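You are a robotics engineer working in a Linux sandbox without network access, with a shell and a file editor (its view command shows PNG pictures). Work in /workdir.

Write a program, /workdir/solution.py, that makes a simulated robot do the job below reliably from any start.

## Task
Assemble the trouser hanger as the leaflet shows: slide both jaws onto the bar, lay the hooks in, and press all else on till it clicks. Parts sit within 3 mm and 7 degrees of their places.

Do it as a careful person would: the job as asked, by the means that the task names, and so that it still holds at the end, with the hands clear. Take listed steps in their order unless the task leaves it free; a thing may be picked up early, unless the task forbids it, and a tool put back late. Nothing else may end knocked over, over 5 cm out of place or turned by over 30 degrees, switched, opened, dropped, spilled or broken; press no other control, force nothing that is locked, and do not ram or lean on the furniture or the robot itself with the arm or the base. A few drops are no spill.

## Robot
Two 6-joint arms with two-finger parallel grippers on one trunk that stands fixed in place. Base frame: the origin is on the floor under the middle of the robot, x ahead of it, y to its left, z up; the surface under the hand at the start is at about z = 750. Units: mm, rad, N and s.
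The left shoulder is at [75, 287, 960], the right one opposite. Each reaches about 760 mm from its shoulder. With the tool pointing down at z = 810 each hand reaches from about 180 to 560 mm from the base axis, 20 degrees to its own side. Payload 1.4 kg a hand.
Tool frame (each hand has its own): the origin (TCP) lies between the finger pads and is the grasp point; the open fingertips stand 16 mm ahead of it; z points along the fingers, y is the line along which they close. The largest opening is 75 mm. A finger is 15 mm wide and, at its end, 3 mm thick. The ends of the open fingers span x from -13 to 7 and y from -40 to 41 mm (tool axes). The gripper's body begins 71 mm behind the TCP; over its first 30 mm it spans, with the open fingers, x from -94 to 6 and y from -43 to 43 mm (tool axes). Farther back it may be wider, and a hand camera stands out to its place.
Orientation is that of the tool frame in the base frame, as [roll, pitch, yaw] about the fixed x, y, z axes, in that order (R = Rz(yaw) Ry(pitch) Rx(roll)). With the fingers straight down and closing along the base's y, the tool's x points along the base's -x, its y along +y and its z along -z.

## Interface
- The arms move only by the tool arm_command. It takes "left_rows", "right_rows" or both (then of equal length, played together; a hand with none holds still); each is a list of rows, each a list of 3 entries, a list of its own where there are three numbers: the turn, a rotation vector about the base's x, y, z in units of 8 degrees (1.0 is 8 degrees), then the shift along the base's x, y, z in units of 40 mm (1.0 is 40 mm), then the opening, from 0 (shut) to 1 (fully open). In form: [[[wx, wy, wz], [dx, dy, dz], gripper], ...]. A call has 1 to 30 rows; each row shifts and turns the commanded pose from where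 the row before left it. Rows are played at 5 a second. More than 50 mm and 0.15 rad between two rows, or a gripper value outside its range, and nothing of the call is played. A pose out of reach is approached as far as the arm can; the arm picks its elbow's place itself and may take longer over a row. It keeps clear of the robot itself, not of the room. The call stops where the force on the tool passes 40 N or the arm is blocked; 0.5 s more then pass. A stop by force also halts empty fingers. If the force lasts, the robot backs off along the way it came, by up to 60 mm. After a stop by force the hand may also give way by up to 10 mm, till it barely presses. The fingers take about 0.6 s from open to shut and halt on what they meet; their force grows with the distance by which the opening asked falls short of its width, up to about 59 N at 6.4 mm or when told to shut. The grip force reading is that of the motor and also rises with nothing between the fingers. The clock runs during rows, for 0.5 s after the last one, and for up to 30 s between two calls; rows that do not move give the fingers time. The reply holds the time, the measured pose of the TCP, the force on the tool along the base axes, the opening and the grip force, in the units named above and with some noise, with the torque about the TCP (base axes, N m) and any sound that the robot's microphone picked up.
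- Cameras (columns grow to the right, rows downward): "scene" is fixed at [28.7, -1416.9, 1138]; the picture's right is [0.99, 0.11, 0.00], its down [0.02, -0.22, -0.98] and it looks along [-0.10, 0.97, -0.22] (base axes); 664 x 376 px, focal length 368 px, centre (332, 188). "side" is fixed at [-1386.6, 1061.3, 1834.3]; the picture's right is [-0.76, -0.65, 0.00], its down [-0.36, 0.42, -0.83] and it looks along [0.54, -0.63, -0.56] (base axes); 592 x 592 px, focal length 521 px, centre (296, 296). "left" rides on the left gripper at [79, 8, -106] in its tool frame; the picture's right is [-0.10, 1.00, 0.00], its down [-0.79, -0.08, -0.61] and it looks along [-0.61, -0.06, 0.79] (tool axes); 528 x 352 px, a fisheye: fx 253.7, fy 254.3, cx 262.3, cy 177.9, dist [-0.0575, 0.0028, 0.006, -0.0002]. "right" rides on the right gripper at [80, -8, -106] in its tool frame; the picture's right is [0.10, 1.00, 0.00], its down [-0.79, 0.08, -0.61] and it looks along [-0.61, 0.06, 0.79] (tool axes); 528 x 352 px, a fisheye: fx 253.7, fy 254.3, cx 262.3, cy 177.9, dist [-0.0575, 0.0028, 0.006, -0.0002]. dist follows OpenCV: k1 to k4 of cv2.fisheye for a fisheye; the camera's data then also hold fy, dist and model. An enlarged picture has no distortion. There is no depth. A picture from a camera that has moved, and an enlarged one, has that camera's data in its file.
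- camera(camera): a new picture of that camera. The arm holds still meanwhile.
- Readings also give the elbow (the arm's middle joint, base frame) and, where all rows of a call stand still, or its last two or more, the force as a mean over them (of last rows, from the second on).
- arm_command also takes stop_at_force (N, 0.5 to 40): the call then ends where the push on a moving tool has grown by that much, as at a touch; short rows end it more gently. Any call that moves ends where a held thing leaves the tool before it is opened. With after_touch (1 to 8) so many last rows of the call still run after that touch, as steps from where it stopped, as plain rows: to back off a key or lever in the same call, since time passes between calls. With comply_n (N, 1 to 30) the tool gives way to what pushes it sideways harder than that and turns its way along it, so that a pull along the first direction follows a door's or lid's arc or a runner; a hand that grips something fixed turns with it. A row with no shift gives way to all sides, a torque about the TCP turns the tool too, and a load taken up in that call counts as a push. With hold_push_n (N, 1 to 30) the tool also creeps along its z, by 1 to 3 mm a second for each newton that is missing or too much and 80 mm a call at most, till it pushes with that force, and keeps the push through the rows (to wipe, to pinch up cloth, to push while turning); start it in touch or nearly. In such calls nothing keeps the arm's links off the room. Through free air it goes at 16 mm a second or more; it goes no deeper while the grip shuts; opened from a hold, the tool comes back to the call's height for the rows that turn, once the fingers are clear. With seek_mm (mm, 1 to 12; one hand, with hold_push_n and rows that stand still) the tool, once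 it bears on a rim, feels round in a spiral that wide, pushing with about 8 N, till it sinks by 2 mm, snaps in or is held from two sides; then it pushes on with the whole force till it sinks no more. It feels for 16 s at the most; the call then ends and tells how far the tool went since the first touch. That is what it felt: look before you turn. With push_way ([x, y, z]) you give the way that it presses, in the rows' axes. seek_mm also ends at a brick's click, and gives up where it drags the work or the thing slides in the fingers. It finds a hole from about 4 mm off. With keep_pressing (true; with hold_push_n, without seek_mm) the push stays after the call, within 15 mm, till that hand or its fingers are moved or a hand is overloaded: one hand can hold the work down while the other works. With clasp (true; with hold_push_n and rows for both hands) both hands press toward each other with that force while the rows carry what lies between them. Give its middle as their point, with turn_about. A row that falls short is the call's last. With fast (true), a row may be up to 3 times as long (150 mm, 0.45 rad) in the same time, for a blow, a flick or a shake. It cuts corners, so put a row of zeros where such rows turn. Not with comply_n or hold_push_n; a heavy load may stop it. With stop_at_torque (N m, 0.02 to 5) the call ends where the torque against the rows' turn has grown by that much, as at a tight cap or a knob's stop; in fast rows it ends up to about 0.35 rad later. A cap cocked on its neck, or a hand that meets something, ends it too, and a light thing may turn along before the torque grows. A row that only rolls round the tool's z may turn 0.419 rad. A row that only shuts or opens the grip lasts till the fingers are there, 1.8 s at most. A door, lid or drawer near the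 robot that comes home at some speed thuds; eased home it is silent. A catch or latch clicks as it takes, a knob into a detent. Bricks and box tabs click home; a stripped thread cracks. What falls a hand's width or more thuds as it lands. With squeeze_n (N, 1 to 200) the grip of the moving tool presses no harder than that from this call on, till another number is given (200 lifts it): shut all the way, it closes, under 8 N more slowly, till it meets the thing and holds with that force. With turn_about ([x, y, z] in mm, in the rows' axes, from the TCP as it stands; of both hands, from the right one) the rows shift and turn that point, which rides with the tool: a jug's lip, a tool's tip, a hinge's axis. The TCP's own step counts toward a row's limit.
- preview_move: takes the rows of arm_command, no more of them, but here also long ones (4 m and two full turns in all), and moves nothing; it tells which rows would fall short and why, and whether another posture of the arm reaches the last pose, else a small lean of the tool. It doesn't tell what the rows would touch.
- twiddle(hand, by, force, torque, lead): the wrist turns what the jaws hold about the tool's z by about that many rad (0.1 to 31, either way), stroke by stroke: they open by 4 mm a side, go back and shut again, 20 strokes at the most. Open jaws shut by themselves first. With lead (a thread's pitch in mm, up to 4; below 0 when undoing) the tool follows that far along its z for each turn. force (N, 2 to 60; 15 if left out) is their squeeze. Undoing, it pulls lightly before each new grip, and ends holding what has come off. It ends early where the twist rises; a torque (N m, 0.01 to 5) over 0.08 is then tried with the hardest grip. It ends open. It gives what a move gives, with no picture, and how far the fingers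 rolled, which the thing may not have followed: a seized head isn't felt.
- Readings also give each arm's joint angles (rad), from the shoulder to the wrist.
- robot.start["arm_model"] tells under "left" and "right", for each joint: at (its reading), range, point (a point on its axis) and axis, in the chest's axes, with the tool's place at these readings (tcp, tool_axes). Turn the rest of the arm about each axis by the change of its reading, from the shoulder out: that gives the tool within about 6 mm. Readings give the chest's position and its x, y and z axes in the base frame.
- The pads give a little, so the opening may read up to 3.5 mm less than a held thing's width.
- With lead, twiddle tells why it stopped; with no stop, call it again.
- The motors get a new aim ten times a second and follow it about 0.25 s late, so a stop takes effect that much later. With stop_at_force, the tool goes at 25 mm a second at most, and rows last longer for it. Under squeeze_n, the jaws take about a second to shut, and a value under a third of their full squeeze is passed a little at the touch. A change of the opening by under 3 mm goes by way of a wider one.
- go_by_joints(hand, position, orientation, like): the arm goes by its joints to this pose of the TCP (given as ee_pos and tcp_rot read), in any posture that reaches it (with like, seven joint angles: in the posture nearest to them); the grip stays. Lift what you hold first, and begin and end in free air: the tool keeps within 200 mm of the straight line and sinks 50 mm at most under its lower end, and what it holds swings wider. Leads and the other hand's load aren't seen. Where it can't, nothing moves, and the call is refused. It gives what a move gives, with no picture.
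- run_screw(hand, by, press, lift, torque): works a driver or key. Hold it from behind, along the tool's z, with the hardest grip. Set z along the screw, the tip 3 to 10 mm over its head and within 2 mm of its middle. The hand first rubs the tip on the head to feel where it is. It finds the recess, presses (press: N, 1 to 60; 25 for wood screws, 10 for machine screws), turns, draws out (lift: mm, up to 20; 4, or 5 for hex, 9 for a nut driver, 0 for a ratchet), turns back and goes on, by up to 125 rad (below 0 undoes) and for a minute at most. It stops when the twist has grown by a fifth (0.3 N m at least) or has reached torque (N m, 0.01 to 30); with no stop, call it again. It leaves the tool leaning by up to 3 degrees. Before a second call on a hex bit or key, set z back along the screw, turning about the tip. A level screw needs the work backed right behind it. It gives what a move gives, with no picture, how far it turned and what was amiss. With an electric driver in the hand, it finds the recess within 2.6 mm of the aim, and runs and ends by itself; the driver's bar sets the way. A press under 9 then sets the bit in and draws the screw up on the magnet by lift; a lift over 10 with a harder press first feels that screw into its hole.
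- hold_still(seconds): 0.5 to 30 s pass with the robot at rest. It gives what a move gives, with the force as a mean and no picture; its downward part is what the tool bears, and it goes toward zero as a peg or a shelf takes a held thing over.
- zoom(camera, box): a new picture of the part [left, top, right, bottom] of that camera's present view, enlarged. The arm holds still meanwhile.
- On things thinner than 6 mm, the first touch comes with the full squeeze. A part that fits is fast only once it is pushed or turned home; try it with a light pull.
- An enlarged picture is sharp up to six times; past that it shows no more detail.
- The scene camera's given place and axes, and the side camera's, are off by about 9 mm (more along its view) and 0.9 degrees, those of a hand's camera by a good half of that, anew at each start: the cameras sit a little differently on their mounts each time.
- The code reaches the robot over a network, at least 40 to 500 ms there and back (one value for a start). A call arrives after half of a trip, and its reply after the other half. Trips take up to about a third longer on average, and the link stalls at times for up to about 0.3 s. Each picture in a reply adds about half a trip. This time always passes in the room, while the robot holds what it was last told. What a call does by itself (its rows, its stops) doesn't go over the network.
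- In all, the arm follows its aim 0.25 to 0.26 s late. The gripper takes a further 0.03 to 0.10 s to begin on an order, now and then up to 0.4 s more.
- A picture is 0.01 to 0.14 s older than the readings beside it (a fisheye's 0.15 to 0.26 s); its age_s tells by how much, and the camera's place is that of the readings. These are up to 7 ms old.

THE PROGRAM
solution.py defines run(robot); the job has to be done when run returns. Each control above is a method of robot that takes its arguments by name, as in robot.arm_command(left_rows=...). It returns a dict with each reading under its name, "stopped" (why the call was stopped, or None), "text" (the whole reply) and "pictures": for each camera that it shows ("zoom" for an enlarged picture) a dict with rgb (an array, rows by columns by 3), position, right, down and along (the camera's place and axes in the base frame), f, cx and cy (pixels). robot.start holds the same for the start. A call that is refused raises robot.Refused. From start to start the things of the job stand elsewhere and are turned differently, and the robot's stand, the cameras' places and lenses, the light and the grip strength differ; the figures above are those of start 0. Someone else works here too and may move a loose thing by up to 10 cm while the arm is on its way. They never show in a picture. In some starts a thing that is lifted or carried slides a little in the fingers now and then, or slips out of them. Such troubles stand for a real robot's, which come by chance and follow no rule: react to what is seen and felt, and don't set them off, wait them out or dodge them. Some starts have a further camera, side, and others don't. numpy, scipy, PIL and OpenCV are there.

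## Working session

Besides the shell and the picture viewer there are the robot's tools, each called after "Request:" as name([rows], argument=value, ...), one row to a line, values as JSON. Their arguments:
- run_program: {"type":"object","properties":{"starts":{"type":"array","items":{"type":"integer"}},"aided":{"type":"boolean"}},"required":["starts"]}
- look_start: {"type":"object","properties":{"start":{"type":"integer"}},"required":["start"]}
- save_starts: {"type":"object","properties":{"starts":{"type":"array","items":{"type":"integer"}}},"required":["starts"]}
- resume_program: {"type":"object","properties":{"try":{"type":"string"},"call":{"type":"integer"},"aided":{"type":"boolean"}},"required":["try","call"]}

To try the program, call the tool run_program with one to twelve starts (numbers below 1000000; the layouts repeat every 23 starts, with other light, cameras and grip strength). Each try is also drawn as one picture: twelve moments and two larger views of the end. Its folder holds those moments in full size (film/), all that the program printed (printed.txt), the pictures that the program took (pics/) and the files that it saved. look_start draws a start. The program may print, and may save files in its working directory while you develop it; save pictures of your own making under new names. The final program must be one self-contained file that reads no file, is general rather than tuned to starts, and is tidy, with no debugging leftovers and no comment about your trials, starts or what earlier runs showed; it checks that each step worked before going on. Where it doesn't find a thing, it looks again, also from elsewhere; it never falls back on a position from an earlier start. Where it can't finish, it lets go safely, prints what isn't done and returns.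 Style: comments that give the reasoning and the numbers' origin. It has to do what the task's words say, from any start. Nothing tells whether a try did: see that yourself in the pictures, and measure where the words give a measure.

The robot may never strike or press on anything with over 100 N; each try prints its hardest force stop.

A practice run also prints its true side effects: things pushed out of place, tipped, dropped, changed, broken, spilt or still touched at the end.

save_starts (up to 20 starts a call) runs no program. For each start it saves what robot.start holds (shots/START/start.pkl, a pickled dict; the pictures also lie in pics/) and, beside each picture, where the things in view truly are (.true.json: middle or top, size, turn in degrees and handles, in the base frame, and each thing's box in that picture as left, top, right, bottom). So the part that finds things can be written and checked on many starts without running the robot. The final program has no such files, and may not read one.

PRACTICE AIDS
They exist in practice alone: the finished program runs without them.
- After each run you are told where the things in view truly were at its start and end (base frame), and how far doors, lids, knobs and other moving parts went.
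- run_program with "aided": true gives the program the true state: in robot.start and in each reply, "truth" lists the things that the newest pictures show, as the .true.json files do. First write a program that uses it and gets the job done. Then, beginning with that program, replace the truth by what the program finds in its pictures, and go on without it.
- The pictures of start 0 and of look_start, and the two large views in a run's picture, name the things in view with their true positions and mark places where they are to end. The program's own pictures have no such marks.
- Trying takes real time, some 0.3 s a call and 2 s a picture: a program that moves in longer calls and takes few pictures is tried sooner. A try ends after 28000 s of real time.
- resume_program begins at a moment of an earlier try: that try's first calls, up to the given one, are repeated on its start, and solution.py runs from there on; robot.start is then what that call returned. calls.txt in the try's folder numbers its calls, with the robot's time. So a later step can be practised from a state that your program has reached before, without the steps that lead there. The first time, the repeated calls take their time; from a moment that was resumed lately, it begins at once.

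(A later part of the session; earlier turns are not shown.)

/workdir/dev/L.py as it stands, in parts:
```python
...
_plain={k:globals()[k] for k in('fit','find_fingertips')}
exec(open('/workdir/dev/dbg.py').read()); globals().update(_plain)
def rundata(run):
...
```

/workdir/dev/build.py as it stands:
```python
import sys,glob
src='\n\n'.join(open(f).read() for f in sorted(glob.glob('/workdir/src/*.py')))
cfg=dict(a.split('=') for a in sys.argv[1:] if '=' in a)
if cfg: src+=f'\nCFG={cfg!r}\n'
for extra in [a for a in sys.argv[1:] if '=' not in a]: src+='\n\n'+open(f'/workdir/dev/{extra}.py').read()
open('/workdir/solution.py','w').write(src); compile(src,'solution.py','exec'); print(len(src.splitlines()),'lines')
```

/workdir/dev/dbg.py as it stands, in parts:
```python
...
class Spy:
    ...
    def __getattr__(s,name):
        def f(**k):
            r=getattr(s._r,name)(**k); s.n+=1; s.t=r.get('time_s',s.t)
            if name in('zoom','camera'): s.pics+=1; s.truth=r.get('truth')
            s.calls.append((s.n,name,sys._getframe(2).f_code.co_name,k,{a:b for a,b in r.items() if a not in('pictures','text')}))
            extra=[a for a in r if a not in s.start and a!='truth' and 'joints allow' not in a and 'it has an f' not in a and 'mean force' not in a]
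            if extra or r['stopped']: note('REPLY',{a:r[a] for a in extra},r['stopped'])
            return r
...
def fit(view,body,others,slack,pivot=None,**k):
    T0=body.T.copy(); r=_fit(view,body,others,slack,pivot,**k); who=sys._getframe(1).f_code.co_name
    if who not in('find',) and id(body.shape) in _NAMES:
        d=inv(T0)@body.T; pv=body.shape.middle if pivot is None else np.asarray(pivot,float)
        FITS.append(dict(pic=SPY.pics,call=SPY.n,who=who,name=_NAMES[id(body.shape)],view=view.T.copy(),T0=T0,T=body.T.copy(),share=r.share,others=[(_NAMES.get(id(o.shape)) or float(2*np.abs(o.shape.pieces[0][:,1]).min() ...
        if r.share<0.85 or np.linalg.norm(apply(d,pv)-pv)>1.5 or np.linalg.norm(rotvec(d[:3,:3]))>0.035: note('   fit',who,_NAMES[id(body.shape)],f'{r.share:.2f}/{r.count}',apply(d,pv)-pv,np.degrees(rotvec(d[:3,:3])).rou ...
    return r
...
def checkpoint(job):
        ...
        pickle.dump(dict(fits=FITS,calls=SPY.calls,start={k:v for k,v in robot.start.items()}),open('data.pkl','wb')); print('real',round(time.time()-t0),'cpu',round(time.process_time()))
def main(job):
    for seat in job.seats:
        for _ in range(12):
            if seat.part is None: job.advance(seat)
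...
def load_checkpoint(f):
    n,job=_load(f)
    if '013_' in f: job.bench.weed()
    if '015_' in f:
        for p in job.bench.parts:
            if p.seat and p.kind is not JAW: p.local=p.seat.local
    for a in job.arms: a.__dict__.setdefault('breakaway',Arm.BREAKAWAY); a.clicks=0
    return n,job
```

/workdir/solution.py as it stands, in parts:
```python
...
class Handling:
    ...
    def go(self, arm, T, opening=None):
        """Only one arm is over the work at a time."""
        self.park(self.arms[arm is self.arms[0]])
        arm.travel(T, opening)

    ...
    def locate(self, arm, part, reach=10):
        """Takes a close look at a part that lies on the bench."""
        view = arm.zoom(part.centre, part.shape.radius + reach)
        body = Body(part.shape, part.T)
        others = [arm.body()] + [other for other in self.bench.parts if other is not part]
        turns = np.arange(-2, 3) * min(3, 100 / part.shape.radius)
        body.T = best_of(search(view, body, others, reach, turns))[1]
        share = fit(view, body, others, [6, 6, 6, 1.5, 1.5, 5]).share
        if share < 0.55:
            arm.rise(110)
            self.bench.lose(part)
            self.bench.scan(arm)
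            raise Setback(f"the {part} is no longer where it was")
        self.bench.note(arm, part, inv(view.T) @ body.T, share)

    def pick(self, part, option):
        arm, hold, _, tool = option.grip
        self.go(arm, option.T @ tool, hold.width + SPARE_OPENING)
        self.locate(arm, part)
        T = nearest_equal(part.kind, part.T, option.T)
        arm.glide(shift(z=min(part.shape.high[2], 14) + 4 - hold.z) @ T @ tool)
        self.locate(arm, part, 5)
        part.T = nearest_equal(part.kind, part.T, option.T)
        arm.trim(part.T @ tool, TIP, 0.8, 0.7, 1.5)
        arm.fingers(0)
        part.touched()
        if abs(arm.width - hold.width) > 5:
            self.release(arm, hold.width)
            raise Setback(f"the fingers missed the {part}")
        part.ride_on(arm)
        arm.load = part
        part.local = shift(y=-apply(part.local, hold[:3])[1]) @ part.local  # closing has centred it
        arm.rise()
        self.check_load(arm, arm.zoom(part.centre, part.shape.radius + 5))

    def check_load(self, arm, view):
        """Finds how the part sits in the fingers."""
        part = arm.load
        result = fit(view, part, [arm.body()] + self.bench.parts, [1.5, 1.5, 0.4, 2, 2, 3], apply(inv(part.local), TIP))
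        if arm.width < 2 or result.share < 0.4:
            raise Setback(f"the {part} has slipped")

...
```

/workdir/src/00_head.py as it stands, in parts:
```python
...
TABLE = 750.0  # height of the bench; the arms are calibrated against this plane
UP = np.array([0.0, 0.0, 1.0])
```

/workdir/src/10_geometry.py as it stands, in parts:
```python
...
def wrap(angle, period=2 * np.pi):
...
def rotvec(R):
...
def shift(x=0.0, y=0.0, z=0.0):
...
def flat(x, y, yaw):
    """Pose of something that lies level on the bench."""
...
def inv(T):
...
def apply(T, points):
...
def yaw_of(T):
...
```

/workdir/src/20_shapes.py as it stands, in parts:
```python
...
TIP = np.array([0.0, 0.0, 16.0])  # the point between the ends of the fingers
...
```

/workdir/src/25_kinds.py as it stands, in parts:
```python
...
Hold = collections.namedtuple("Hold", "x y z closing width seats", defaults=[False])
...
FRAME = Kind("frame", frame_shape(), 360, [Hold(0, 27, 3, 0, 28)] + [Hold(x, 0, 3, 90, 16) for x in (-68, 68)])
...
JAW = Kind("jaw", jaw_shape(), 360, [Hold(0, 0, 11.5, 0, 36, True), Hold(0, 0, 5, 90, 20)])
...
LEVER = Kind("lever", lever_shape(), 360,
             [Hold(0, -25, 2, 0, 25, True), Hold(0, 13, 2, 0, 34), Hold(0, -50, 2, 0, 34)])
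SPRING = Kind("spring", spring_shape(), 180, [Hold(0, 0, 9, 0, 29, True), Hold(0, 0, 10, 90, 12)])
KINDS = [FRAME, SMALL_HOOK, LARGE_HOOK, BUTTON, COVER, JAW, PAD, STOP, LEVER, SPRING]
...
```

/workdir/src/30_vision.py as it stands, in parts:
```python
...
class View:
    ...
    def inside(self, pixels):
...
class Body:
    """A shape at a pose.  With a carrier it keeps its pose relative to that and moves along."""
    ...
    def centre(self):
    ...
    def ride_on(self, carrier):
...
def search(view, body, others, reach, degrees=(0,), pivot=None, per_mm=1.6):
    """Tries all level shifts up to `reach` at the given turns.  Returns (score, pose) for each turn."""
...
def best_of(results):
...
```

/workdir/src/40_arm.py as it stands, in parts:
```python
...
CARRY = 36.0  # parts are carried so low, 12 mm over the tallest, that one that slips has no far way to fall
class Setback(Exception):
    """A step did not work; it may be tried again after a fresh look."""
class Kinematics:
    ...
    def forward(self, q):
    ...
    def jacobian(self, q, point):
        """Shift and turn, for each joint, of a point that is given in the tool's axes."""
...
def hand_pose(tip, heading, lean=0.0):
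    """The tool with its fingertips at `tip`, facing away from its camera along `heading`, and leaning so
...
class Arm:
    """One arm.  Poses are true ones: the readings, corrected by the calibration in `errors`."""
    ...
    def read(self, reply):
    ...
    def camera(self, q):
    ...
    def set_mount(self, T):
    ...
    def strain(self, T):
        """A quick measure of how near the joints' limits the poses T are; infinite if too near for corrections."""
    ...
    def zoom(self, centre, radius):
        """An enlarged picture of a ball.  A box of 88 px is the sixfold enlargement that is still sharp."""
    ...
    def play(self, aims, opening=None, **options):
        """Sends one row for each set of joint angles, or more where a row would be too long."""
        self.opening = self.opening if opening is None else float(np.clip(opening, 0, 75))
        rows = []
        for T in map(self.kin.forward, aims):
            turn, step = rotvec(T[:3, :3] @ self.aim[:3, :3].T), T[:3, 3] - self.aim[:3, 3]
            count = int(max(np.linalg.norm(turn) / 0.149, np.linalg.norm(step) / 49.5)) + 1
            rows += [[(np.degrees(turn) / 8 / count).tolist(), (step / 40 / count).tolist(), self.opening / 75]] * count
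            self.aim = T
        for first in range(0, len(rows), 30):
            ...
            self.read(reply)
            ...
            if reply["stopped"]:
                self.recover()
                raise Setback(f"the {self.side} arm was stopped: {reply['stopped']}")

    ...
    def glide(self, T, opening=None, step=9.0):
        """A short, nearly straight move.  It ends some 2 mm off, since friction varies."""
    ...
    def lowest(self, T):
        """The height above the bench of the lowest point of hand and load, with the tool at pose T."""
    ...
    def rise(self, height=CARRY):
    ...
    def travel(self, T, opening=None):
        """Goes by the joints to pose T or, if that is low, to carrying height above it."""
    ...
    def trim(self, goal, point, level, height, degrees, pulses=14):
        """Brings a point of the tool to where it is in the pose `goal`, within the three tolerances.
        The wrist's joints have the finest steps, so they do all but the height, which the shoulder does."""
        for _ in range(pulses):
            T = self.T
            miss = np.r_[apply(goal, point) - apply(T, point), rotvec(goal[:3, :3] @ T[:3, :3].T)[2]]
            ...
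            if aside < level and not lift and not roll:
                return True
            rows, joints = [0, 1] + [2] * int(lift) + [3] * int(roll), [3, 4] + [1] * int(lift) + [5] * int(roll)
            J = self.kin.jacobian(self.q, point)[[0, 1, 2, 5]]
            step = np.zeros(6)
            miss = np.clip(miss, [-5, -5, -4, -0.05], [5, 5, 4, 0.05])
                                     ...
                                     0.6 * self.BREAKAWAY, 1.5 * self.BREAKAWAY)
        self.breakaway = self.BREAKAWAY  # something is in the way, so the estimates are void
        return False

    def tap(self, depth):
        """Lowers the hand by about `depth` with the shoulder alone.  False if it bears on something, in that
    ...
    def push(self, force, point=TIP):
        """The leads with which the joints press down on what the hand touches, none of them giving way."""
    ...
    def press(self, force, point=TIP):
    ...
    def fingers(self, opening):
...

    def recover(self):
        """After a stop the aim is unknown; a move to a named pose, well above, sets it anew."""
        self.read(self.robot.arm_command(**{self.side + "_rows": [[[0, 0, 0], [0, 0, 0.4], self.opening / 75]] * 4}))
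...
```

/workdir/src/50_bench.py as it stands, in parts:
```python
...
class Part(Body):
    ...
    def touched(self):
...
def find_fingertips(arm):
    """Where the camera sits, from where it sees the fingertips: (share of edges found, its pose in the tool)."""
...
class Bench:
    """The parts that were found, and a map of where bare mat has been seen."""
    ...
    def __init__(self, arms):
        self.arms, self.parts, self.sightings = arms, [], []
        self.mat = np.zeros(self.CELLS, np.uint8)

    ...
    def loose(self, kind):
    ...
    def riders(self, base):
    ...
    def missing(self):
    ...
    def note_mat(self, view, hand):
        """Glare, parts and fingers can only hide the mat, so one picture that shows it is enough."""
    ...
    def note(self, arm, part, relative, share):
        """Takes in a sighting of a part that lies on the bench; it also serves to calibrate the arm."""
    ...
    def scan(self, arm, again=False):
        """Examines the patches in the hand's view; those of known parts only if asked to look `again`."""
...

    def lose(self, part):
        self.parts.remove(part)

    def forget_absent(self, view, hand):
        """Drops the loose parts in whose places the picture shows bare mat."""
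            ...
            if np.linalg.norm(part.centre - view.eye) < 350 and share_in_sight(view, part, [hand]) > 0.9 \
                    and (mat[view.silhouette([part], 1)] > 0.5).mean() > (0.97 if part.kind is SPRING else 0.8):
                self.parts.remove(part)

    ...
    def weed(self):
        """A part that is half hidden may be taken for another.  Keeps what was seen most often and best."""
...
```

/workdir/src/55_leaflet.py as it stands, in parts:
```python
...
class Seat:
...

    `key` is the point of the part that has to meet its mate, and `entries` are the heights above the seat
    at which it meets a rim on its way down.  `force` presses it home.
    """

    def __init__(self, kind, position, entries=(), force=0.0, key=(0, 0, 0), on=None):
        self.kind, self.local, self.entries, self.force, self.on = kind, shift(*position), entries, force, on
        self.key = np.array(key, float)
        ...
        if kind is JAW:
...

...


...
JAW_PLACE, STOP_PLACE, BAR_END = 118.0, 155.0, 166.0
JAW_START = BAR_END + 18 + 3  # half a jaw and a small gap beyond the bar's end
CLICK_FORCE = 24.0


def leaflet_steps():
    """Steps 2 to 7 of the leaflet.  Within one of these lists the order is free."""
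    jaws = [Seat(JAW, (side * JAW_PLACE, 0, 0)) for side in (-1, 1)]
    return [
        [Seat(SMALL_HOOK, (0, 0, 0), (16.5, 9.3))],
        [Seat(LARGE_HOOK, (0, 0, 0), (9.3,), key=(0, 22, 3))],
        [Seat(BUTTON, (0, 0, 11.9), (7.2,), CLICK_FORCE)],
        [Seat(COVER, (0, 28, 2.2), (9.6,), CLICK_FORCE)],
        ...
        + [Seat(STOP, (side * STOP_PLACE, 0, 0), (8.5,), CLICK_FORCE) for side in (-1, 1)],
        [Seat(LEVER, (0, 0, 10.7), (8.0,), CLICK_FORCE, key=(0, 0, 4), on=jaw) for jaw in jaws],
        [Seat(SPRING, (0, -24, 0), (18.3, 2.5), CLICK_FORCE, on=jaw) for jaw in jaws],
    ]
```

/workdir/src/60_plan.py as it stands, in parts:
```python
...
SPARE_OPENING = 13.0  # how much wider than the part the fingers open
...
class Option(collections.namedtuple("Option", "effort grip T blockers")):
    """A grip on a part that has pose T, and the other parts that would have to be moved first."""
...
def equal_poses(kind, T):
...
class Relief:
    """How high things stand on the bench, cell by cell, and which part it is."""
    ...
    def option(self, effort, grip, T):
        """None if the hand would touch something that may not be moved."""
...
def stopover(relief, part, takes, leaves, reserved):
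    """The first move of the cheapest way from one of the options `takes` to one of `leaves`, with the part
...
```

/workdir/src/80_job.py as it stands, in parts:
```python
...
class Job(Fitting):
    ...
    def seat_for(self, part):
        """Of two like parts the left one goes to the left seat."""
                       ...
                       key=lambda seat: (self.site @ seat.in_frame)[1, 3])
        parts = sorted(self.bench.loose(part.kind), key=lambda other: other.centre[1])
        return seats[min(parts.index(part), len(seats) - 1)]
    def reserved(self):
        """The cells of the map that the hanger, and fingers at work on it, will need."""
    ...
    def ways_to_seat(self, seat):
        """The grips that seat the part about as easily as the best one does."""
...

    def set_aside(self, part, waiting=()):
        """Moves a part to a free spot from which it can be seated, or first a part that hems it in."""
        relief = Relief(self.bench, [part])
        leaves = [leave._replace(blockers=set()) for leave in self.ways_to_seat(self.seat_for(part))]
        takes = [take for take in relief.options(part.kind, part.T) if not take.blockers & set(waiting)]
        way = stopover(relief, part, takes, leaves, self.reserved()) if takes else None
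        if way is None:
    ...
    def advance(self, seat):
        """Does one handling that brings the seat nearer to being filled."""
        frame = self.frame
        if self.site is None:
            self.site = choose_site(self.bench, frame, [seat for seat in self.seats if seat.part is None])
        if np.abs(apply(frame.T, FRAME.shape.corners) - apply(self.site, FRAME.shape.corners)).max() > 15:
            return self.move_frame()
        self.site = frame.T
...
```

```bash
cd /workdir && cat > dev/lg <<'E'
#!/bin/bash
grep -v "CHECKPOINT\|==== \|aligned?\|set_aside\|>> put" /workdir/runs/$1/log.txt | sed 's/hold([^)]*) //; s/ [0-9]*s\]/]/' | cut -c1-170
E
chmod +x dev/lg; dev/lg 016_start2
```

```text
[702 p0] >> pick lever <left lean 0 cost 0.4 at [351. 284.] 180>
[712 p3] >> insert lever on the left <left lean 0 cost 0.3 at [404.  53.] -90>
[714 p4]    fit sight_hanger frame 0.85/510 [-0.35  0.1  -0.47] [ 0.6 -1.1 -0.5]
[714 p4]    fit sight_hanger jaw 0.89/155 [-1.85 -0.13  0.  ] [0.1 0.  1.5]
[714 p4]    fit sight_hanger jaw 0.00/0 [-0.  0.  0.] [0. 0. 0.]
[716 p5]    fit sight_hanger frame 0.82/602 [-0.09  0.18 -0.24] [0.2 0.3 1. ]
[716 p5]    fit sight_hanger jaw 0.78/145 [-0.54  0.02  0.  ] [ 0.1 -0.  -0.6]
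[716 p5]    fit sight_hanger jaw 0.00/0 [-0.  0.  0.] [0. 0. 0.]
[722 p6]    fit sight_hanger jaw 0.80/128 [-0.02  0.02  0.  ] [ 0.1 -0.   0. ]
[722 p6]    fit sight_hanger jaw 0.00/0 [-0.  0.  0.] [0. 0. 0.]
[723 p7]    fit sight_hanger jaw 0.81/126 [-0.01  0.01  0.  ] [ 0.1 -0.  -0. ]
[723 p7]    fit sight_hanger jaw 0.00/0 [-0.  0.  0.] [0. 0. 0.]
[723 p7] aligned [0.29 0.76 9.32]
[725 p7] tap [-0.05 -0.3   6.24]
[726 p7] tap [-0.39 -0.94  5.01]
[727 p8]    fit sight_hanger jaw 0.00/0 [-0.  0.  0.] [0. 0. 0.]
[727 p8] entered [-0.51 -0.83  5.  ]
[728 p8] REPLY {'heard': 'snap'} None
[729 p9]    fit sight_hanger frame 0.83/549 [ 0.31 -0.07 -0.27] [ 0.2  0.3 -0.1]
[729 p9]    fit sight_hanger jaw 0.00/0 [-0.  0.  0.] [0. 0. 0.]
[729 p9] glided [-0.17 -0.14  1.11]
[730 p9] pressed 5 [-0.58  0.18  1.02] 1
[731 p10]    fit sight_hanger jaw 0.00/0 [-0.  0.  0.] [0. 0. 0.]
[731 p10] after [-0.01 -0.27  1.06]
[734 p11]    fit sight_hanger frame 0.83/779 [ 0.28 -0.12  0.18] [1.3 0.5 0.3]
[734 p11]    fit sight_hanger jaw 0.75/418 [ 0.12 -0.07 -0.  ] [-0.   0.  -0.2]
[734 p11]    fit sight_hanger jaw 0.00/0 [-0.  0.  0.] [0. 0. 0.]
[734 p11] released [-0.21  0.31  0.49] [-0.46 -0.61 -0.74]
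[734 p11] >> pick lever <right lean -10 cost 1.0 at [ 560. -111.] -178>
[747 p14]    fit check_load lever 0.97/166 [ 0.04 -2.14 -0.  ] [-0.1 -0.4  0.3]
[747 p14] >> insert lever on the right <right lean -10 cost 0.4 at [ 406. -182.] -90>
[750 p15]    fit sight_hanger frame 0.76/597 [-0.15 -0.42  0.06] [-0.1 -0.  -0.6]
[750 p15]    fit sight_hanger jaw 0.00/0 [-0. -0.  0.] [0. 0. 0.]
[750 p15]    fit sight_hanger jaw 0.43/109 [-1.01  0.1   0.01] [-0.1  0.  -0.4]
[752 p16]    fit sight_hanger frame 0.84/592 [ 0.31 -0.01  0.13] [-0.1  0.   0. ]
[752 p16]    fit sight_hanger jaw 0.00/0 [-0. -0.  0.] [0. 0. 0.]
[752 p16]    fit sight_hanger jaw 0.38/90 [-0.09  0.06  0.  ] [-0.  -0.   0.1]
[758 p17]    fit sight_hanger frame 0.85/614 [1.51 0.46 0.08] [-0.2  0.  -0.2]
[758 p17]    fit sight_hanger jaw 0.00/0 [-0. -0.  0.] [0. 0. 0.]
[758 p17]    fit sight_hanger jaw 0.47/85 [0.01 0.03 0.  ] [-0.  -0.  -0.1]
[766 p18]    fit sight_hanger frame 0.84/574 [-1.07 -0.17  0.08] [-0.2  0.   0.1]
[766 p18]    fit sight_hanger jaw 0.00/0 [-0. -0.  0.] [0. 0. 0.]
[766 p18]    fit sight_hanger jaw 0.33/89 [-0.02 -0.    0.  ] [-0.  0.  0.]
[766 p18] aligned [0.83 1.18 9.83]
[767 p18] tap [0.93 0.66 9.04]
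[770 p18] tap [1.03 0.55 9.03]
[771 p19]    fit sight_hanger jaw 0.00/0 [-0. -0.  0.] [0. 0. 0.]
[771 p19]    fit sight_hanger jaw 0.49/86 [-0.05  0.03  0.01] [-0.1  0.   0. ]
[771 p19] entered [0.96 0.71 9.06]
[772 p19] pressed 5 [1.27 0.9  9.06] 0
[773 p19] pressed 10 [0.96 0.68 9.  ] 0
[774 p19] pressed 15 [0.87 0.78 8.9 ] 0
[775 p19] pressed 20 [0.94 0.77 6.56] 0
[776 p19] pressed 25 [0.38 0.42 6.33] 0
[777 p19] REPLY {'heard': 'snap', 'stops so far': '1, the hardest at 40 N', 'stopped in row 7 (right hand)': 'the force on the tool passed its limit at 40 N (the readings
[778 p19] REPLY {'stops so far': '1, the hardest at 40 N'} None
[779 p19] REPLY {'stops so far': '1, the hardest at 40 N'} None
```

```bash
cd /workdir && python3 - <<'E'
p='src/40_arm.py'; s=open(p).read()
s=s[:s.index('\n    def recover(self')]
s=s.replace('''                self.recover()
''','''                self.aim = self.kin.forward(self.q)  # a stop sets the commanded pose to the measured one
''')
open(p,'w').write(s)

p='src/25_kinds.py'; s=open(p).read()
s=s.replace("Hold(0, 0, 9, 0, 29, True)","Hold(0, 0, 12, 0, 29, True)")
open(p,'w').write(s)
p='src/55_leaflet.py'; s=open(p).read()
s=s.replace("(0, 0, 10.7), (8.0,)","(0, 0, 11.3), (8.2,)").replace("(18.3, 2.5)","(18.9, 2.5)")
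s=s.replace("CLICK_FORCE = 24.0\n","").replace(", CLICK_FORCE","").replace("  `force` presses it home.","").replace("force=0.0, key","key").replace("on=None):","on=None, clicks=True):")
s=s.replace("self.entries, self.force, self.on = kind, shift(*position), entries, force, on","self.entries, self.on, self.clicks = kind, shift(*position), entries, on, clicks")
s=s.replace("(16.5, 9.3))","(16.5, 9.3), clicks=False)").replace("key=(0, 22, 3))","key=(0, 22, 3), clicks=False)").replace("(side * JAW_PLACE, 0, 0))","(side * JAW_PLACE, 0, 0), clicks=False)")
open(p,'w').write(s)

p='src/50_bench.py'; s=open(p).read()
s=s.replace('''    def lose(self, part):
        self.parts.remove(part)
''','''    def lose(self, part):
        self.parts.remove(part)
        self.last_seen[part.kind.name] = part.centre
''').replace('''(0.97 if part.kind is SPRING else 0.8):
                self.parts.remove(part)''','''(0.97 if part.kind is SPRING else 0.8):
                self.lose(part)''').replace("self.arms, self.parts, self.sightings = arms, [], []","self.arms, self.parts, self.sightings, self.last_seen = arms, [], [], {}")
open(p,'w').write(s)
p='dev/dbg.py'; s=open(p).read()
s=s.replace("    if '013_' in f: job.bench.weed()\n","    job.bench.__dict__.setdefault('last_seen',{})\n    if '013_' in f: job.bench.weed()\n")
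s=s.replace("if r.share<0.85 or np","if r.count==0 and who=='sight_hanger': pass\n        elif r.share<0.7 or np")
s=s.replace("if extra or r['stopped']: note('REPLY',{a:r[a] for a in extra},r['stopped'])","extra=[a for a in extra if not a.startswith('stop')]\n            if extra or r['stopped']: note('REPLY',{a:r[a] for a in extra},r['stopped'] or '')")
s=s[:s.index('def main(job)')]+'''def main(job): job.assemble(); checkpoint(job)
def _sb(self,*a): Exception.__init__(self,*a); note('SETBACK',*a)
Setback.__init__=_sb
'''
open(p,'w').write(s)
E
cat > src/70_handling.py <<'E'
# --------------------------------------------------------------------------------------
# Handling: looking round, taking a part up and putting it down
# --------------------------------------------------------------------------------------

# Fingertips' place, heading and lean (degrees) of the left hand; the right one mirrors them.  Together the
# views show all of the bench that the arms can reach, most of it twice, and the postures are varied enough
# to calibrate the arms.
SURVEY = [((330, 70, 920), -20, 0), ((260, 200, 900), 10, 0), ((340, 250, 900), 40, 0), ((400, 170, 850), 65, 5),
          ((490, 250, 880), 30, 5), ((560, 250, 920), 30, 25), ((450, 310, 880), -40, 0)]
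PARKED = ((230, 460, 900), 45, 0)


def mirrored(arm, tip, heading, lean):
    return hand_pose(np.array(tip) * [1, arm.sign, 1], arm.sign * np.radians(heading), np.radians(lean))


def nearest_equal(kind, T, like):
    return min(equal_poses(kind, T), key=lambda equal: abs(wrap(yaw_of(equal) - yaw_of(like))))


def apart(shape, A, B):
    """How far a point of the shape moves, at most, from pose A to pose B."""
    return np.linalg.norm(apply(A, shape.corners) - apply(B, shape.corners), axis=1).max()


class Handling:
    def __init__(self, robot):
        self.arms = [Arm(robot, side) for side in ("left", "right")]
        self.bench = Bench(self.arms)

    def park(self, arm):
        T = mirrored(arm, *PARKED)
        if np.linalg.norm(arm.T[:3, 3] - T[:3, 3]) > 40:
            arm.travel(T)

    def go(self, arm, T, opening=None):
        """Only one arm is over the work at a time."""
        self.park(self.arms[arm is self.arms[0]])
        arm.travel(T, opening)

    def approach(self, arm, T, opening=None):
        """Goes over a place and makes sure that nothing has been moved there meanwhile."""
        self.go(arm, T, opening)
        before = {part: part.centre for part in self.bench.parts}
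        self.bench.scan(arm)
        for part in self.bench.parts:
            if np.linalg.norm(part.centre - before.get(part, np.inf)) > 8 \
                    and np.linalg.norm(part.centre - arm.tip) < part.shape.radius + 90:
                raise Setback(f"the {part} has been moved")

    def survey(self):
        views = []
        for arm in self.arms:
            best = 0.0
            for station in SURVEY:
                self.go(arm, mirrored(arm, *station), 75 if best < 0.88 else 0)
                if best < 0.88:
                    share, mount = find_fingertips(arm)
                    if share > max(best, 0.5):
                        best = share
                        arm.set_mount(mount)
                views.append((arm, arm.q, arm.body().shape, self.bench.scan(arm, again=True)))
        self.bench.weed()
        for arm, q, hand, view in views:
            view.T = arm.camera(q)
            self.bench.note_mat(view, Body(hand, arm.tool(q)))

    def viewpoints(self, point, height=130):
        """Arms and poses from which to look at a place from several sides."""
        for arm in sorted(self.arms, key=lambda arm: np.linalg.norm(point - arm.kin.shoulder)):
            x, y, _ = point - arm.kin.shoulder
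            for turn in (0, 0.9, -0.9):
                heading = math.atan2(y, x) + turn
                for lean in (0, 0.2, 0.4, 0.6):
                    back = 1.3 * height * math.tan(lean) * np.array([math.cos(heading), math.sin(heading)])
                    T = hand_pose(np.r_[point[:2] - back, TABLE + height], heading, lean)
                    if arm.strain(T) < np.inf:
                        yield arm, T
                        break

    def look_for(self, kind):
        """Looks where the part was last seen, then everywhere, and from other places than before."""
        last_seen = self.bench.last_seen.pop(kind.name, None)
        stations = [] if last_seen is None else list(self.viewpoints(last_seen))[:4]
        for y, x in itertools.product((420, 140, -140, -420), (330, 520, 680)):
            stations += itertools.islice(self.viewpoints(np.array([x, y, TABLE])), 1)
        for arm, T in stations:
            self.go(arm, T, 75)
            self.bench.scan(arm)
            if kind not in self.bench.missing():
                return
        raise Setback(f"a {kind.name} is not to be found")

    def locate(self, arm, part, reach=10):
        """Takes a close look at a part that lies on the bench."""
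        view = arm.zoom(part.centre, part.shape.radius + reach)
        body = Body(part.shape, part.T)
        others = [arm.body()] + [other for other in self.bench.parts if other is not part]
        turns = np.arange(-2, 3) * min(3, 100 / part.shape.radius)
        body.T = best_of(search(view, body, others, reach, turns))[1]
        share = fit(view, body, others, [6, 6, 6, 1.5, 1.5, 5]).share
        if share < 0.55 and part in self.bench.parts:
            self.bench.lose(part)
        if part not in self.bench.parts:
            raise Setback(f"the {part} is no longer where it was")
        self.bench.note(arm, part, inv(view.T) @ body.T, share)

    def pick(self, part, option):
        arm, hold, _, tool = option.grip
        self.approach(arm, option.T @ tool, hold.width + SPARE_OPENING)
        self.locate(arm, part)
        T = nearest_equal(part.kind, part.T, option.T)
        arm.glide(shift(z=min(part.shape.high[2], 15) + 4 - hold.z) @ T @ tool)
        self.locate(arm, part, 5)
        part.T = nearest_equal(part.kind, part.T, option.T)
        part.touched()
        arm.trim(part.T @ tool, TIP, 0.8, 0.7, 1.5)
        if np.linalg.norm(arm.tip - apply(part.T @ tool, TIP)) > 2.5:
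            raise Setback(f"the fingers did not get round the {part}")
        arm.fingers(0)
        if abs(arm.width - hold.width) > 5:
            raise Setback(f"the fingers missed the {part}")
        arm.load, arm.grip = part, option.grip
        part.ride_on(arm)
        part.local = shift(y=-apply(part.local, hold[:3])[1]) @ part.local  # closing has centred it
        arm.rise()
        self.check_load(arm, arm.zoom(part.centre, part.shape.radius + 8), 3)

    def check_load(self, arm, view, reach=2):
        """Finds how the part sits in the fingers.  Its height is known best from where it was taken up."""
        part = arm.load
        result = fit(view, part, [arm.body()] + self.bench.parts, [1.5, 1.5, 0.4, 2, 2, 3], apply(inv(part.local), TIP),
                     (reach, 1.5, 0.8, 0.4, 0.4))
        if result.share < 0.5 or abs(arm.width - arm.grip.hold.width) > 5:
            raise Setback(f"the {part} has slipped")

    def let_go(self, arm, spare=SPARE_OPENING):
        part, arm.load = arm.load, None
        if part:
            part.ride_on(None)
        arm.fingers(arm.width + spare)
        arm.rise()

    def put(self, option):
        arm = option.grip.arm
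        part = arm.load
        tool = option.T @ inv(part.local)
        self.approach(arm, tool)
        arm.glide(shift(z=2) @ tool)
        while arm.lowest(arm.T) > -4 and arm.tap(2):
            pass
        self.let_go(arm)
        self.locate(arm, part)
E
cat > src/75_fitting.py <<'E'
# --------------------------------------------------------------------------------------
# Fitting a part to the hanger
# --------------------------------------------------------------------------------------

PRESSES = (4, 10, 17, 24)  # N, in turn till it clicks; the joints add up to 10 N, and the arm stops at 40
# Where a part is tried if it catches on a rim: mm along and across the line of sight, which is the less sure.
TRIALS = ((0, 0), (0, 0), (0.9, 0), (-0.9, 0), (0, 0.8), (0, -0.8), (1.8, 0), (-1.8, 0))
JAW_PLAY = 5.0  # the fingers push a jaw without gripping it, so that it can follow the bar


class Fitting(Handling):
    @property
    def frame(self):
        return next(part for part in self.bench.parts if part.kind is FRAME)

    def base_of(self, seat):
        return self.frame if seat.on is None else seat.on.part

    def sight_hanger(self, view, arm, point, reach=0):
        """Locates the hanger, most exactly near a point of it: first as a whole, then the jaws, which have play."""
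        frame, others = self.frame, [arm.body()] + self.bench.parts
        frame.touched()
        x, y, _ = apply(frame.T, point)
        frame.T = flat(x, y, yaw_of(frame.T)) @ shift(*-np.asarray(point[:2]))
        if reach:
            frame.T = best_of(search(view, frame, others, reach, (-2, 0, 2), point))[1]
        if fit(view, frame, others, [3, 3, 0.3, 0.5, 0.5, 3], point, riders=self.bench.riders(frame)).share < 0.45:
            raise Setback("the frame is no longer where it was")
        for jaw in [part for part in self.bench.riders(frame) if part.kind is JAW]:
            fit(view, jaw, others, [1, 0.2, 0.1, 0.3, 0.1, 1], (0, 0, 6), riders=self.bench.riders(jaw))

    def look_at(self, arm, seat, reach=0):
        point = apply(seat.in_frame, seat.key)
        view = arm.zoom(apply(self.frame.T, point) + 10 * UP, 42 if seat.on is None and not reach else 60)
        self.sight_hanger(view, arm, point, reach)
        if arm.load:
            self.check_load(arm, view)
        return view

    def offset(self, seat, part):
        """Where the part's key point is, from its place."""
        return apply(inv(self.base_of(seat).T @ seat.local) @ part.T, seat.key) - seat.key

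    def tool_over(self, seat, part, height):
        return self.base_of(seat).T @ seat.local @ shift(z=height) @ inv(part.local)

    def insert(self, seat, option):
        arm = option.grip.arm
        part = arm.load
        part.T = part.T @ inv(option.T) @ nearest_equal(part.kind, option.T, self.frame.T)
        if part.kind is LEVER:  # it hides its jaw, so that is first looked at from beside
            self.approach(arm, shift(*self.frame.T[:3, 0] * -0.42 * seat.in_frame[0, 3]) @ self.tool_over(seat, part, 0))
            self.look_at(arm, seat, 8)
            self.go(arm, self.tool_over(seat, part, 0))
        else:
            self.approach(arm, self.tool_over(seat, part, 0))
            self.look_at(arm, seat, 8)
        for trial in TRIALS:
            if self.bring_home(arm, seat, trial):
                break
        else:
            raise Setback(f"the {seat} does not go in")
        self.let_go(arm, 9)
        part.ride_on(self.base_of(seat))
        part.local, part.seat, seat.part = seat.local, seat, part
        if not self.sits(self.look_at(arm, seat, 4), arm, seat):
            note("DOES NOT SIT")

    def bring_home(self, arm, seat, trial):
        """One try at lowering the held part past its rims and pressing it home.  True if it got there."""
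        part, clicks = arm.load, arm.clicks

        def height():
            return self.offset(seat, part)[2]

        for entry in seat.entries:
            if height() < entry - 2.5 and entry != seat.entries[-1]:
                continue
            self.line_up(arm, seat, entry, trial)
            note('aligned', self.offset(seat, part))
            while height() > entry - 2 and arm.clicks == clicks and arm.tap(1.5):
                pass
            if height() > max(entry - 2, 2.5):
                arm.press(2)  # enough to slide down a chamfer
            note('entered', self.offset(seat, part))
            if height() > max(entry - 2, 2.5):
                # It stands on the rim, whose height is known.  That tells the distance, which a picture does not.
                sight = part.centre - arm.camera(arm.q)[:3, 3]
                part.T = shift(*sight / sight[2] * np.clip(entry - height(), -2, 0.7)) @ part.T
                note('RIM')
                return False
        if height() > 2.5:
            self.look_at(arm, seat)
            arm.glide(self.tool_over(seat, part, 0), step=3)
        for force in PRESSES if seat.clicks else PRESSES[:1]:
            arm.press(force)
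            note('pressed', force, self.offset(seat, part))
            if arm.clicks > clicks or height() > 5:
                break
        return arm.clicks > clicks if seat.clicks else height() < 2.5

    def line_up(self, arm, seat, entry, trial):
        """Holds the part just over a rim, so that the shoulder alone, which also draws it in, lowers it inside."""
        part, hover = arm.load, 1.7
        if self.offset(seat, part)[2] > entry + 6:
            arm.glide(self.tool_over(seat, part, entry + 3.5))
        for _ in range(6):  # the wrist has some play that no reading shows, so each few pulses need a new look
            self.look_at(arm, seat)
            key, gap = apply(part.local, seat.key), self.offset(seat, part)[2] - entry
            descent = arm.kin.jacobian(arm.q, key)[:3, 1]
            aside = descent[:2] / descent[2] * np.clip(gap, 0.8, 2.6) + (arm.T[:2, :2] @ trial)
            goal = shift(*aside, hover) @ self.tool_over(seat, part, entry)
            if gap < 0.4:
                arm.trim(shift(z=hover - gap) @ arm.T, key, 1.5, 0.9, 3)
            elif arm.trim(goal, key, 0.45, 1.1, 1.0, pulses=0):
                return
            arm.trim(goal, key, 0.35, 0.9, 0.8, pulses=3)

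    def sits(self, view, arm, seat):
        """Whether the picture shows the part in its seat."""
        body = Body(seat.kind.shape, seat.part.T)
        others = [arm.body()] + [part for part in self.bench.parts if part is not seat.part]
        share = fit(view, body, others, [1, 1, 1, 1.5, 1.5, 2], seat.key).share
        note('sits', str(seat), share, self.offset(seat, body), np.degrees(rotvec((inv(seat.part.T) @ body.T)[:3, :3])))
        return share > 0.45 and np.linalg.norm(self.offset(seat, body)) < 2

    def slide_on(self, seat, option):
        """Sets a jaw down just off the bar's end, whose taper leads it on, and pushes it to its place."""
        arm = option.grip.arm
        jaw, frame, start = arm.load, self.frame, seat.stations[0]
        end = (math.copysign(STOP_PLACE, start[0, 3]), 0, 6)

        def look(reach):
            view = arm.zoom(apply(frame.T, end), 75)
            self.sight_hanger(view, arm, end, reach)
            self.check_load(arm, view)
            return frame.T @ start @ inv(jaw.local)

        self.approach(arm, frame.T @ start @ inv(jaw.local))
        arm.glide(shift(z=3) @ look(8))
        arm.trim(shift(z=1) @ look(0), TIP, 1, 1, 1)
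        arm.tap(1)
        tool = inv(jaw.local)
        arm.load = None
        jaw.ride_on(frame)
        jaw.seat, seat.part = seat, jaw
        arm.fingers(option.grip.hold.width + JAW_PLAY)
        self.push_jaw(arm, seat, tool)

    def push_jaw(self, arm, seat, tool):
        """With the fingers loosely round the jaw at `tool`, moves it along the bar, looking after each push."""
        jaw, frame, place = seat.part, self.frame, seat.local[0, 3]
        frame_at_first = frame.T
        for _ in range(10):
            x = jaw.local[0, 3]
            if abs(place - x) < 0.9:
                break
            step = np.clip(place - x, -22, 22) if abs(place - x) > 25 else (place - x) - 2.5 * np.sign(place - x) * (abs(place - x) > 6)
            goal = frame.T @ shift(x + step + np.sign(step) * JAW_PLAY / 2, 0, 1.5) @ tool
            if abs(place - x) > 6:
                arm.glide(goal, step=4)
            else:
                arm.trim(goal, TIP, 0.5, 2, 2, pulses=5)
            jaw.local = shift(step) @ jaw.local
            self.sight_jaw(arm, jaw, abs(step) + 3)
            note('jaw', jaw.local[:3, 3], np.degrees(yaw_of(jaw.local)))
            if apart(frame.shape, frame.T, frame_at_first) > 30:
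                raise Setback(f"the {seat} jams and pushes the frame away")
        self.let_go(arm, 4)

    def sight_jaw(self, arm, jaw, reach):
        """Locates a jaw and the frame each by itself."""
        frame, others = self.frame, [arm.body()] + self.bench.parts
        point = (math.copysign(JAW_PLACE, jaw.local[0, 3]), 0, 6)
        view = arm.zoom(apply(frame.T, point), 90)
        jaw.ride_on(None)
        try:
            jaw.T = best_of(search(view, jaw, others, 7, (-3, 0, 3)))[1]
            share = fit(view, jaw, others, [3, 3, 0.3, 1, 0.5, 3], (0, 0, 6), riders=self.bench.riders(jaw)).share
            self.sight_hanger(view, arm, point, reach)
        finally:
            jaw.ride_on(frame)
        if share < 0.45:
            raise Setback("a jaw is not where it should be")
        return view
E
cat >> src/80_job.py <<'E'

    def recover(self):
        """After a setback: a part that is still held goes back onto the mat, and the hands go up."""
        for arm in self.arms:
            part = arm.load
            if part and arm.width < 3:
                arm.load = None
                self.bench.lose(part)
            elif part:
                arm.rise()
                way = stopover(Relief(self.bench, [part]), part, [Option(0, arm.grip, part.T, set())],
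                               self.onward_grips(part), self.reserved())
                self.put(way[1])
            elif arm.lowest(arm.T) < CARRY - 6:
                self.let_go(arm, 4)

    def assemble(self):
        for seat in self.seats:
            for _ in range(14):
                try:
                    self.recover()
                    if seat.part is not None:
                        break
                    self.advance(seat)
                except Setback as setback:
                    print(setback)
            else:
                print("gave up at", seat)
                return
        for arm in self.arms:
            self.park(arm)
        print("done")
E
python3 - <<'E'
p='/workdir/src/80_job.py'; s=open(p).read()
s=s.replace('''        leaves = [leave._replace(blockers=set()) for leave in self.ways_to_seat(self.seat_for(part))]
''','').replace("stopover(relief, part, takes, leaves, self.reserved()) if takes else None","stopover(relief, part, takes, self.onward_grips(part), self.reserved())")
s=s.replace('''    def set_aside(self''','''    def onward_grips(self, part):
        return [leave._replace(blockers=set()) for leave in self.ways_to_seat(self.seat_for(part))]

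    def set_aside(self''')
s=s.replace("parts = sorted(self.bench.loose(part.kind), key=lambda other: other.centre[1])","parts = sorted((other for other in self.bench.parts if other.kind is part.kind and other.seat is None),\n                       key=lambda other: other.centre[1])")
s=s.replace('''filled."""
        frame = self.frame
''','''filled."""
        for kind in (FRAME, seat.kind):
            if kind in self.bench.missing():
                return self.look_for(kind)
        frame = self.frame
''')
open(p,'w').write(s)
p='/workdir/src/40_arm.py'; s=open(p).read()
s=s.replace("        for _ in range(pulses):\n","        for left in range(pulses, -1, -1):\n").replace('''                return True
            rows, joints''','''                return True
            if not left:
                break
            rows, joints''').replace('''        self.breakaway = self.BREAKAWAY  # something is in the way, so the estimates are void
''','')
open(p,'w').write(s)
E
python3 dev/build.py dbg resume=015_start2
```

```text
1953 lines
```

Request:
resume_program(try="015_start2", call=702)

```text
start 2: the program ran to its end; ended at 869 s after 1 calls; force stops 0; side effects: none; picture: runs/017_start2/film.png
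truly, at the start (base frame, mm): white hanger frame middle [407.0, -60.0, 759.0], turned -90.0 degrees; large grey hook middle [559.0, 40.0, 755.0], turned 69.0 degrees; small grey hook middle [275.0, -199.0, 756.0], turned -6.0 degrees; blue hanger jaw middle [436.0, 174.0, 761.0], turned 47.0 degrees; blue hanger jaw middle [433.0, -432.0, 761.0], turned 116.0 degrees; white neck cover middle [292.0, 101.0, 757.0], turned 62.0 degrees; red size button middle [495.0, -180.0, 755.0], turned -161.0 degrees; black grip pad middle [288.0, 251.0, 754.0], turned 130.0 degrees; white hanger lever middle [343.0, 345.0, 754.0], turned 105.0 degrees; wide steel spring middle [563.0, 205.0, 760.0], turned -123.0 degrees; grey end stop middle [342.0, -71.0, 757.0], turned -106.0 degrees; black grip pad middle [341.0, -23.0, 754.0], turned 96.0 degrees; white hanger lever middle [549.0, -89.0, 754.0], turned -178.0 degrees; wide steel spring middle [477.0, -342.0, 760.0], turned -27.0 degrees; grey end stop middle [233.0, 77.0, 757.0], turned 131.0 degrees; blue packet middle [325.0, 465.0, 758.0], turned -6.0 degrees
truly, at the end (base frame, mm): white hanger frame middle [407.0, -61.0, 759.0], turned -89.0 degrees; large grey hook middle [459.0, -60.0, 755.0], turned -90.0 degrees; small grey hook middle [366.0, -61.0, 756.0], turned -90.0 degrees; blue hanger jaw middle [377.0, 58.0, 761.0], turned -90.0 degrees; blue hanger jaw middle [380.0, -179.0, 761.0], turned -89.0 degrees; white neck cover middle [422.0, -60.0, 759.0], turned 90.0 degrees; red size button middle [395.0, -61.0, 767.0], turned 59.0 degrees; black grip pad middle [341.0, 57.0, 757.0], turned 90.0 degrees; white hanger lever middle [337.0, 302.0, 754.0], turned -180.0 degrees; wide steel spring middle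 [563.0, 205.0, 760.0], turned -123.0 degrees; grey end stop middle [396.0, -216.0, 757.0], turned -89.0 degrees; black grip pad middle [344.0, -179.0, 757.0], turned 91.0 degrees; white hanger lever middle [549.0, -89.0, 754.0], turned -178.0 degrees; wide steel spring middle [477.0, -342.0, 760.0], turned -27.0 degrees; grey end stop middle [393.0, 94.0, 757.0], turned 91.0 degrees; blue packet middle [325.0, 465.0, 758.0], turned -6.0 degrees
resume /workdir/runs/015_start2/ck_861.6.pkl 861.7
f(self,*a,**k)
                                                              ~^^^^^^^^^^^^^
  File "solution.py", line 1506, in pick
    self.approach(arm, option.T @ tool, hold.width + SPARE_OPENING)
    ~~~~~~~~~~~~~^^^^^^^^^^^^^^^^^^^^^^^^^^^^^^^^^^^^^^^^^^^^^^^^^^
  File "solution.py", line 1439, in approach
    self.go(arm, T, opening)
    ~~~~~~~^^^^^^^^^^^^^^^^^
  File "solution.py", line 1435, in go
    arm.travel(T, opening)
    ~~~~~~~~~~^^^^^^^^^^^^
  File "solution.py", line 884, in travel
    self.follow(path + [end], opening)
    ~~~~~~~~~~~^^^^^^^^^^^^^^^^^^^^^^^
  File "solution.py", line 840, in follow
    self.play(aims + [aims[-1]] * 2 + [last], opening)
    ~~~~~~~~~^^^^^^^^^^^^^^^^^^^^^^^^^^^^^^^^^^^^^^^^^
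  File "solution.py", line 824, in play
    self.clicks += "snap" in reply.get("heard", "")
    ^^^^^^^^^^^
AttributeError: 'Arm' object has no attribute 'clicks'

real 9 cpu 1
```

```bash
cd /workdir && dev/lg 017_start2
```

```text
[702 p0] >> pick lever <left lean 0 cost 0.4 at [351. 284.] 180>
```

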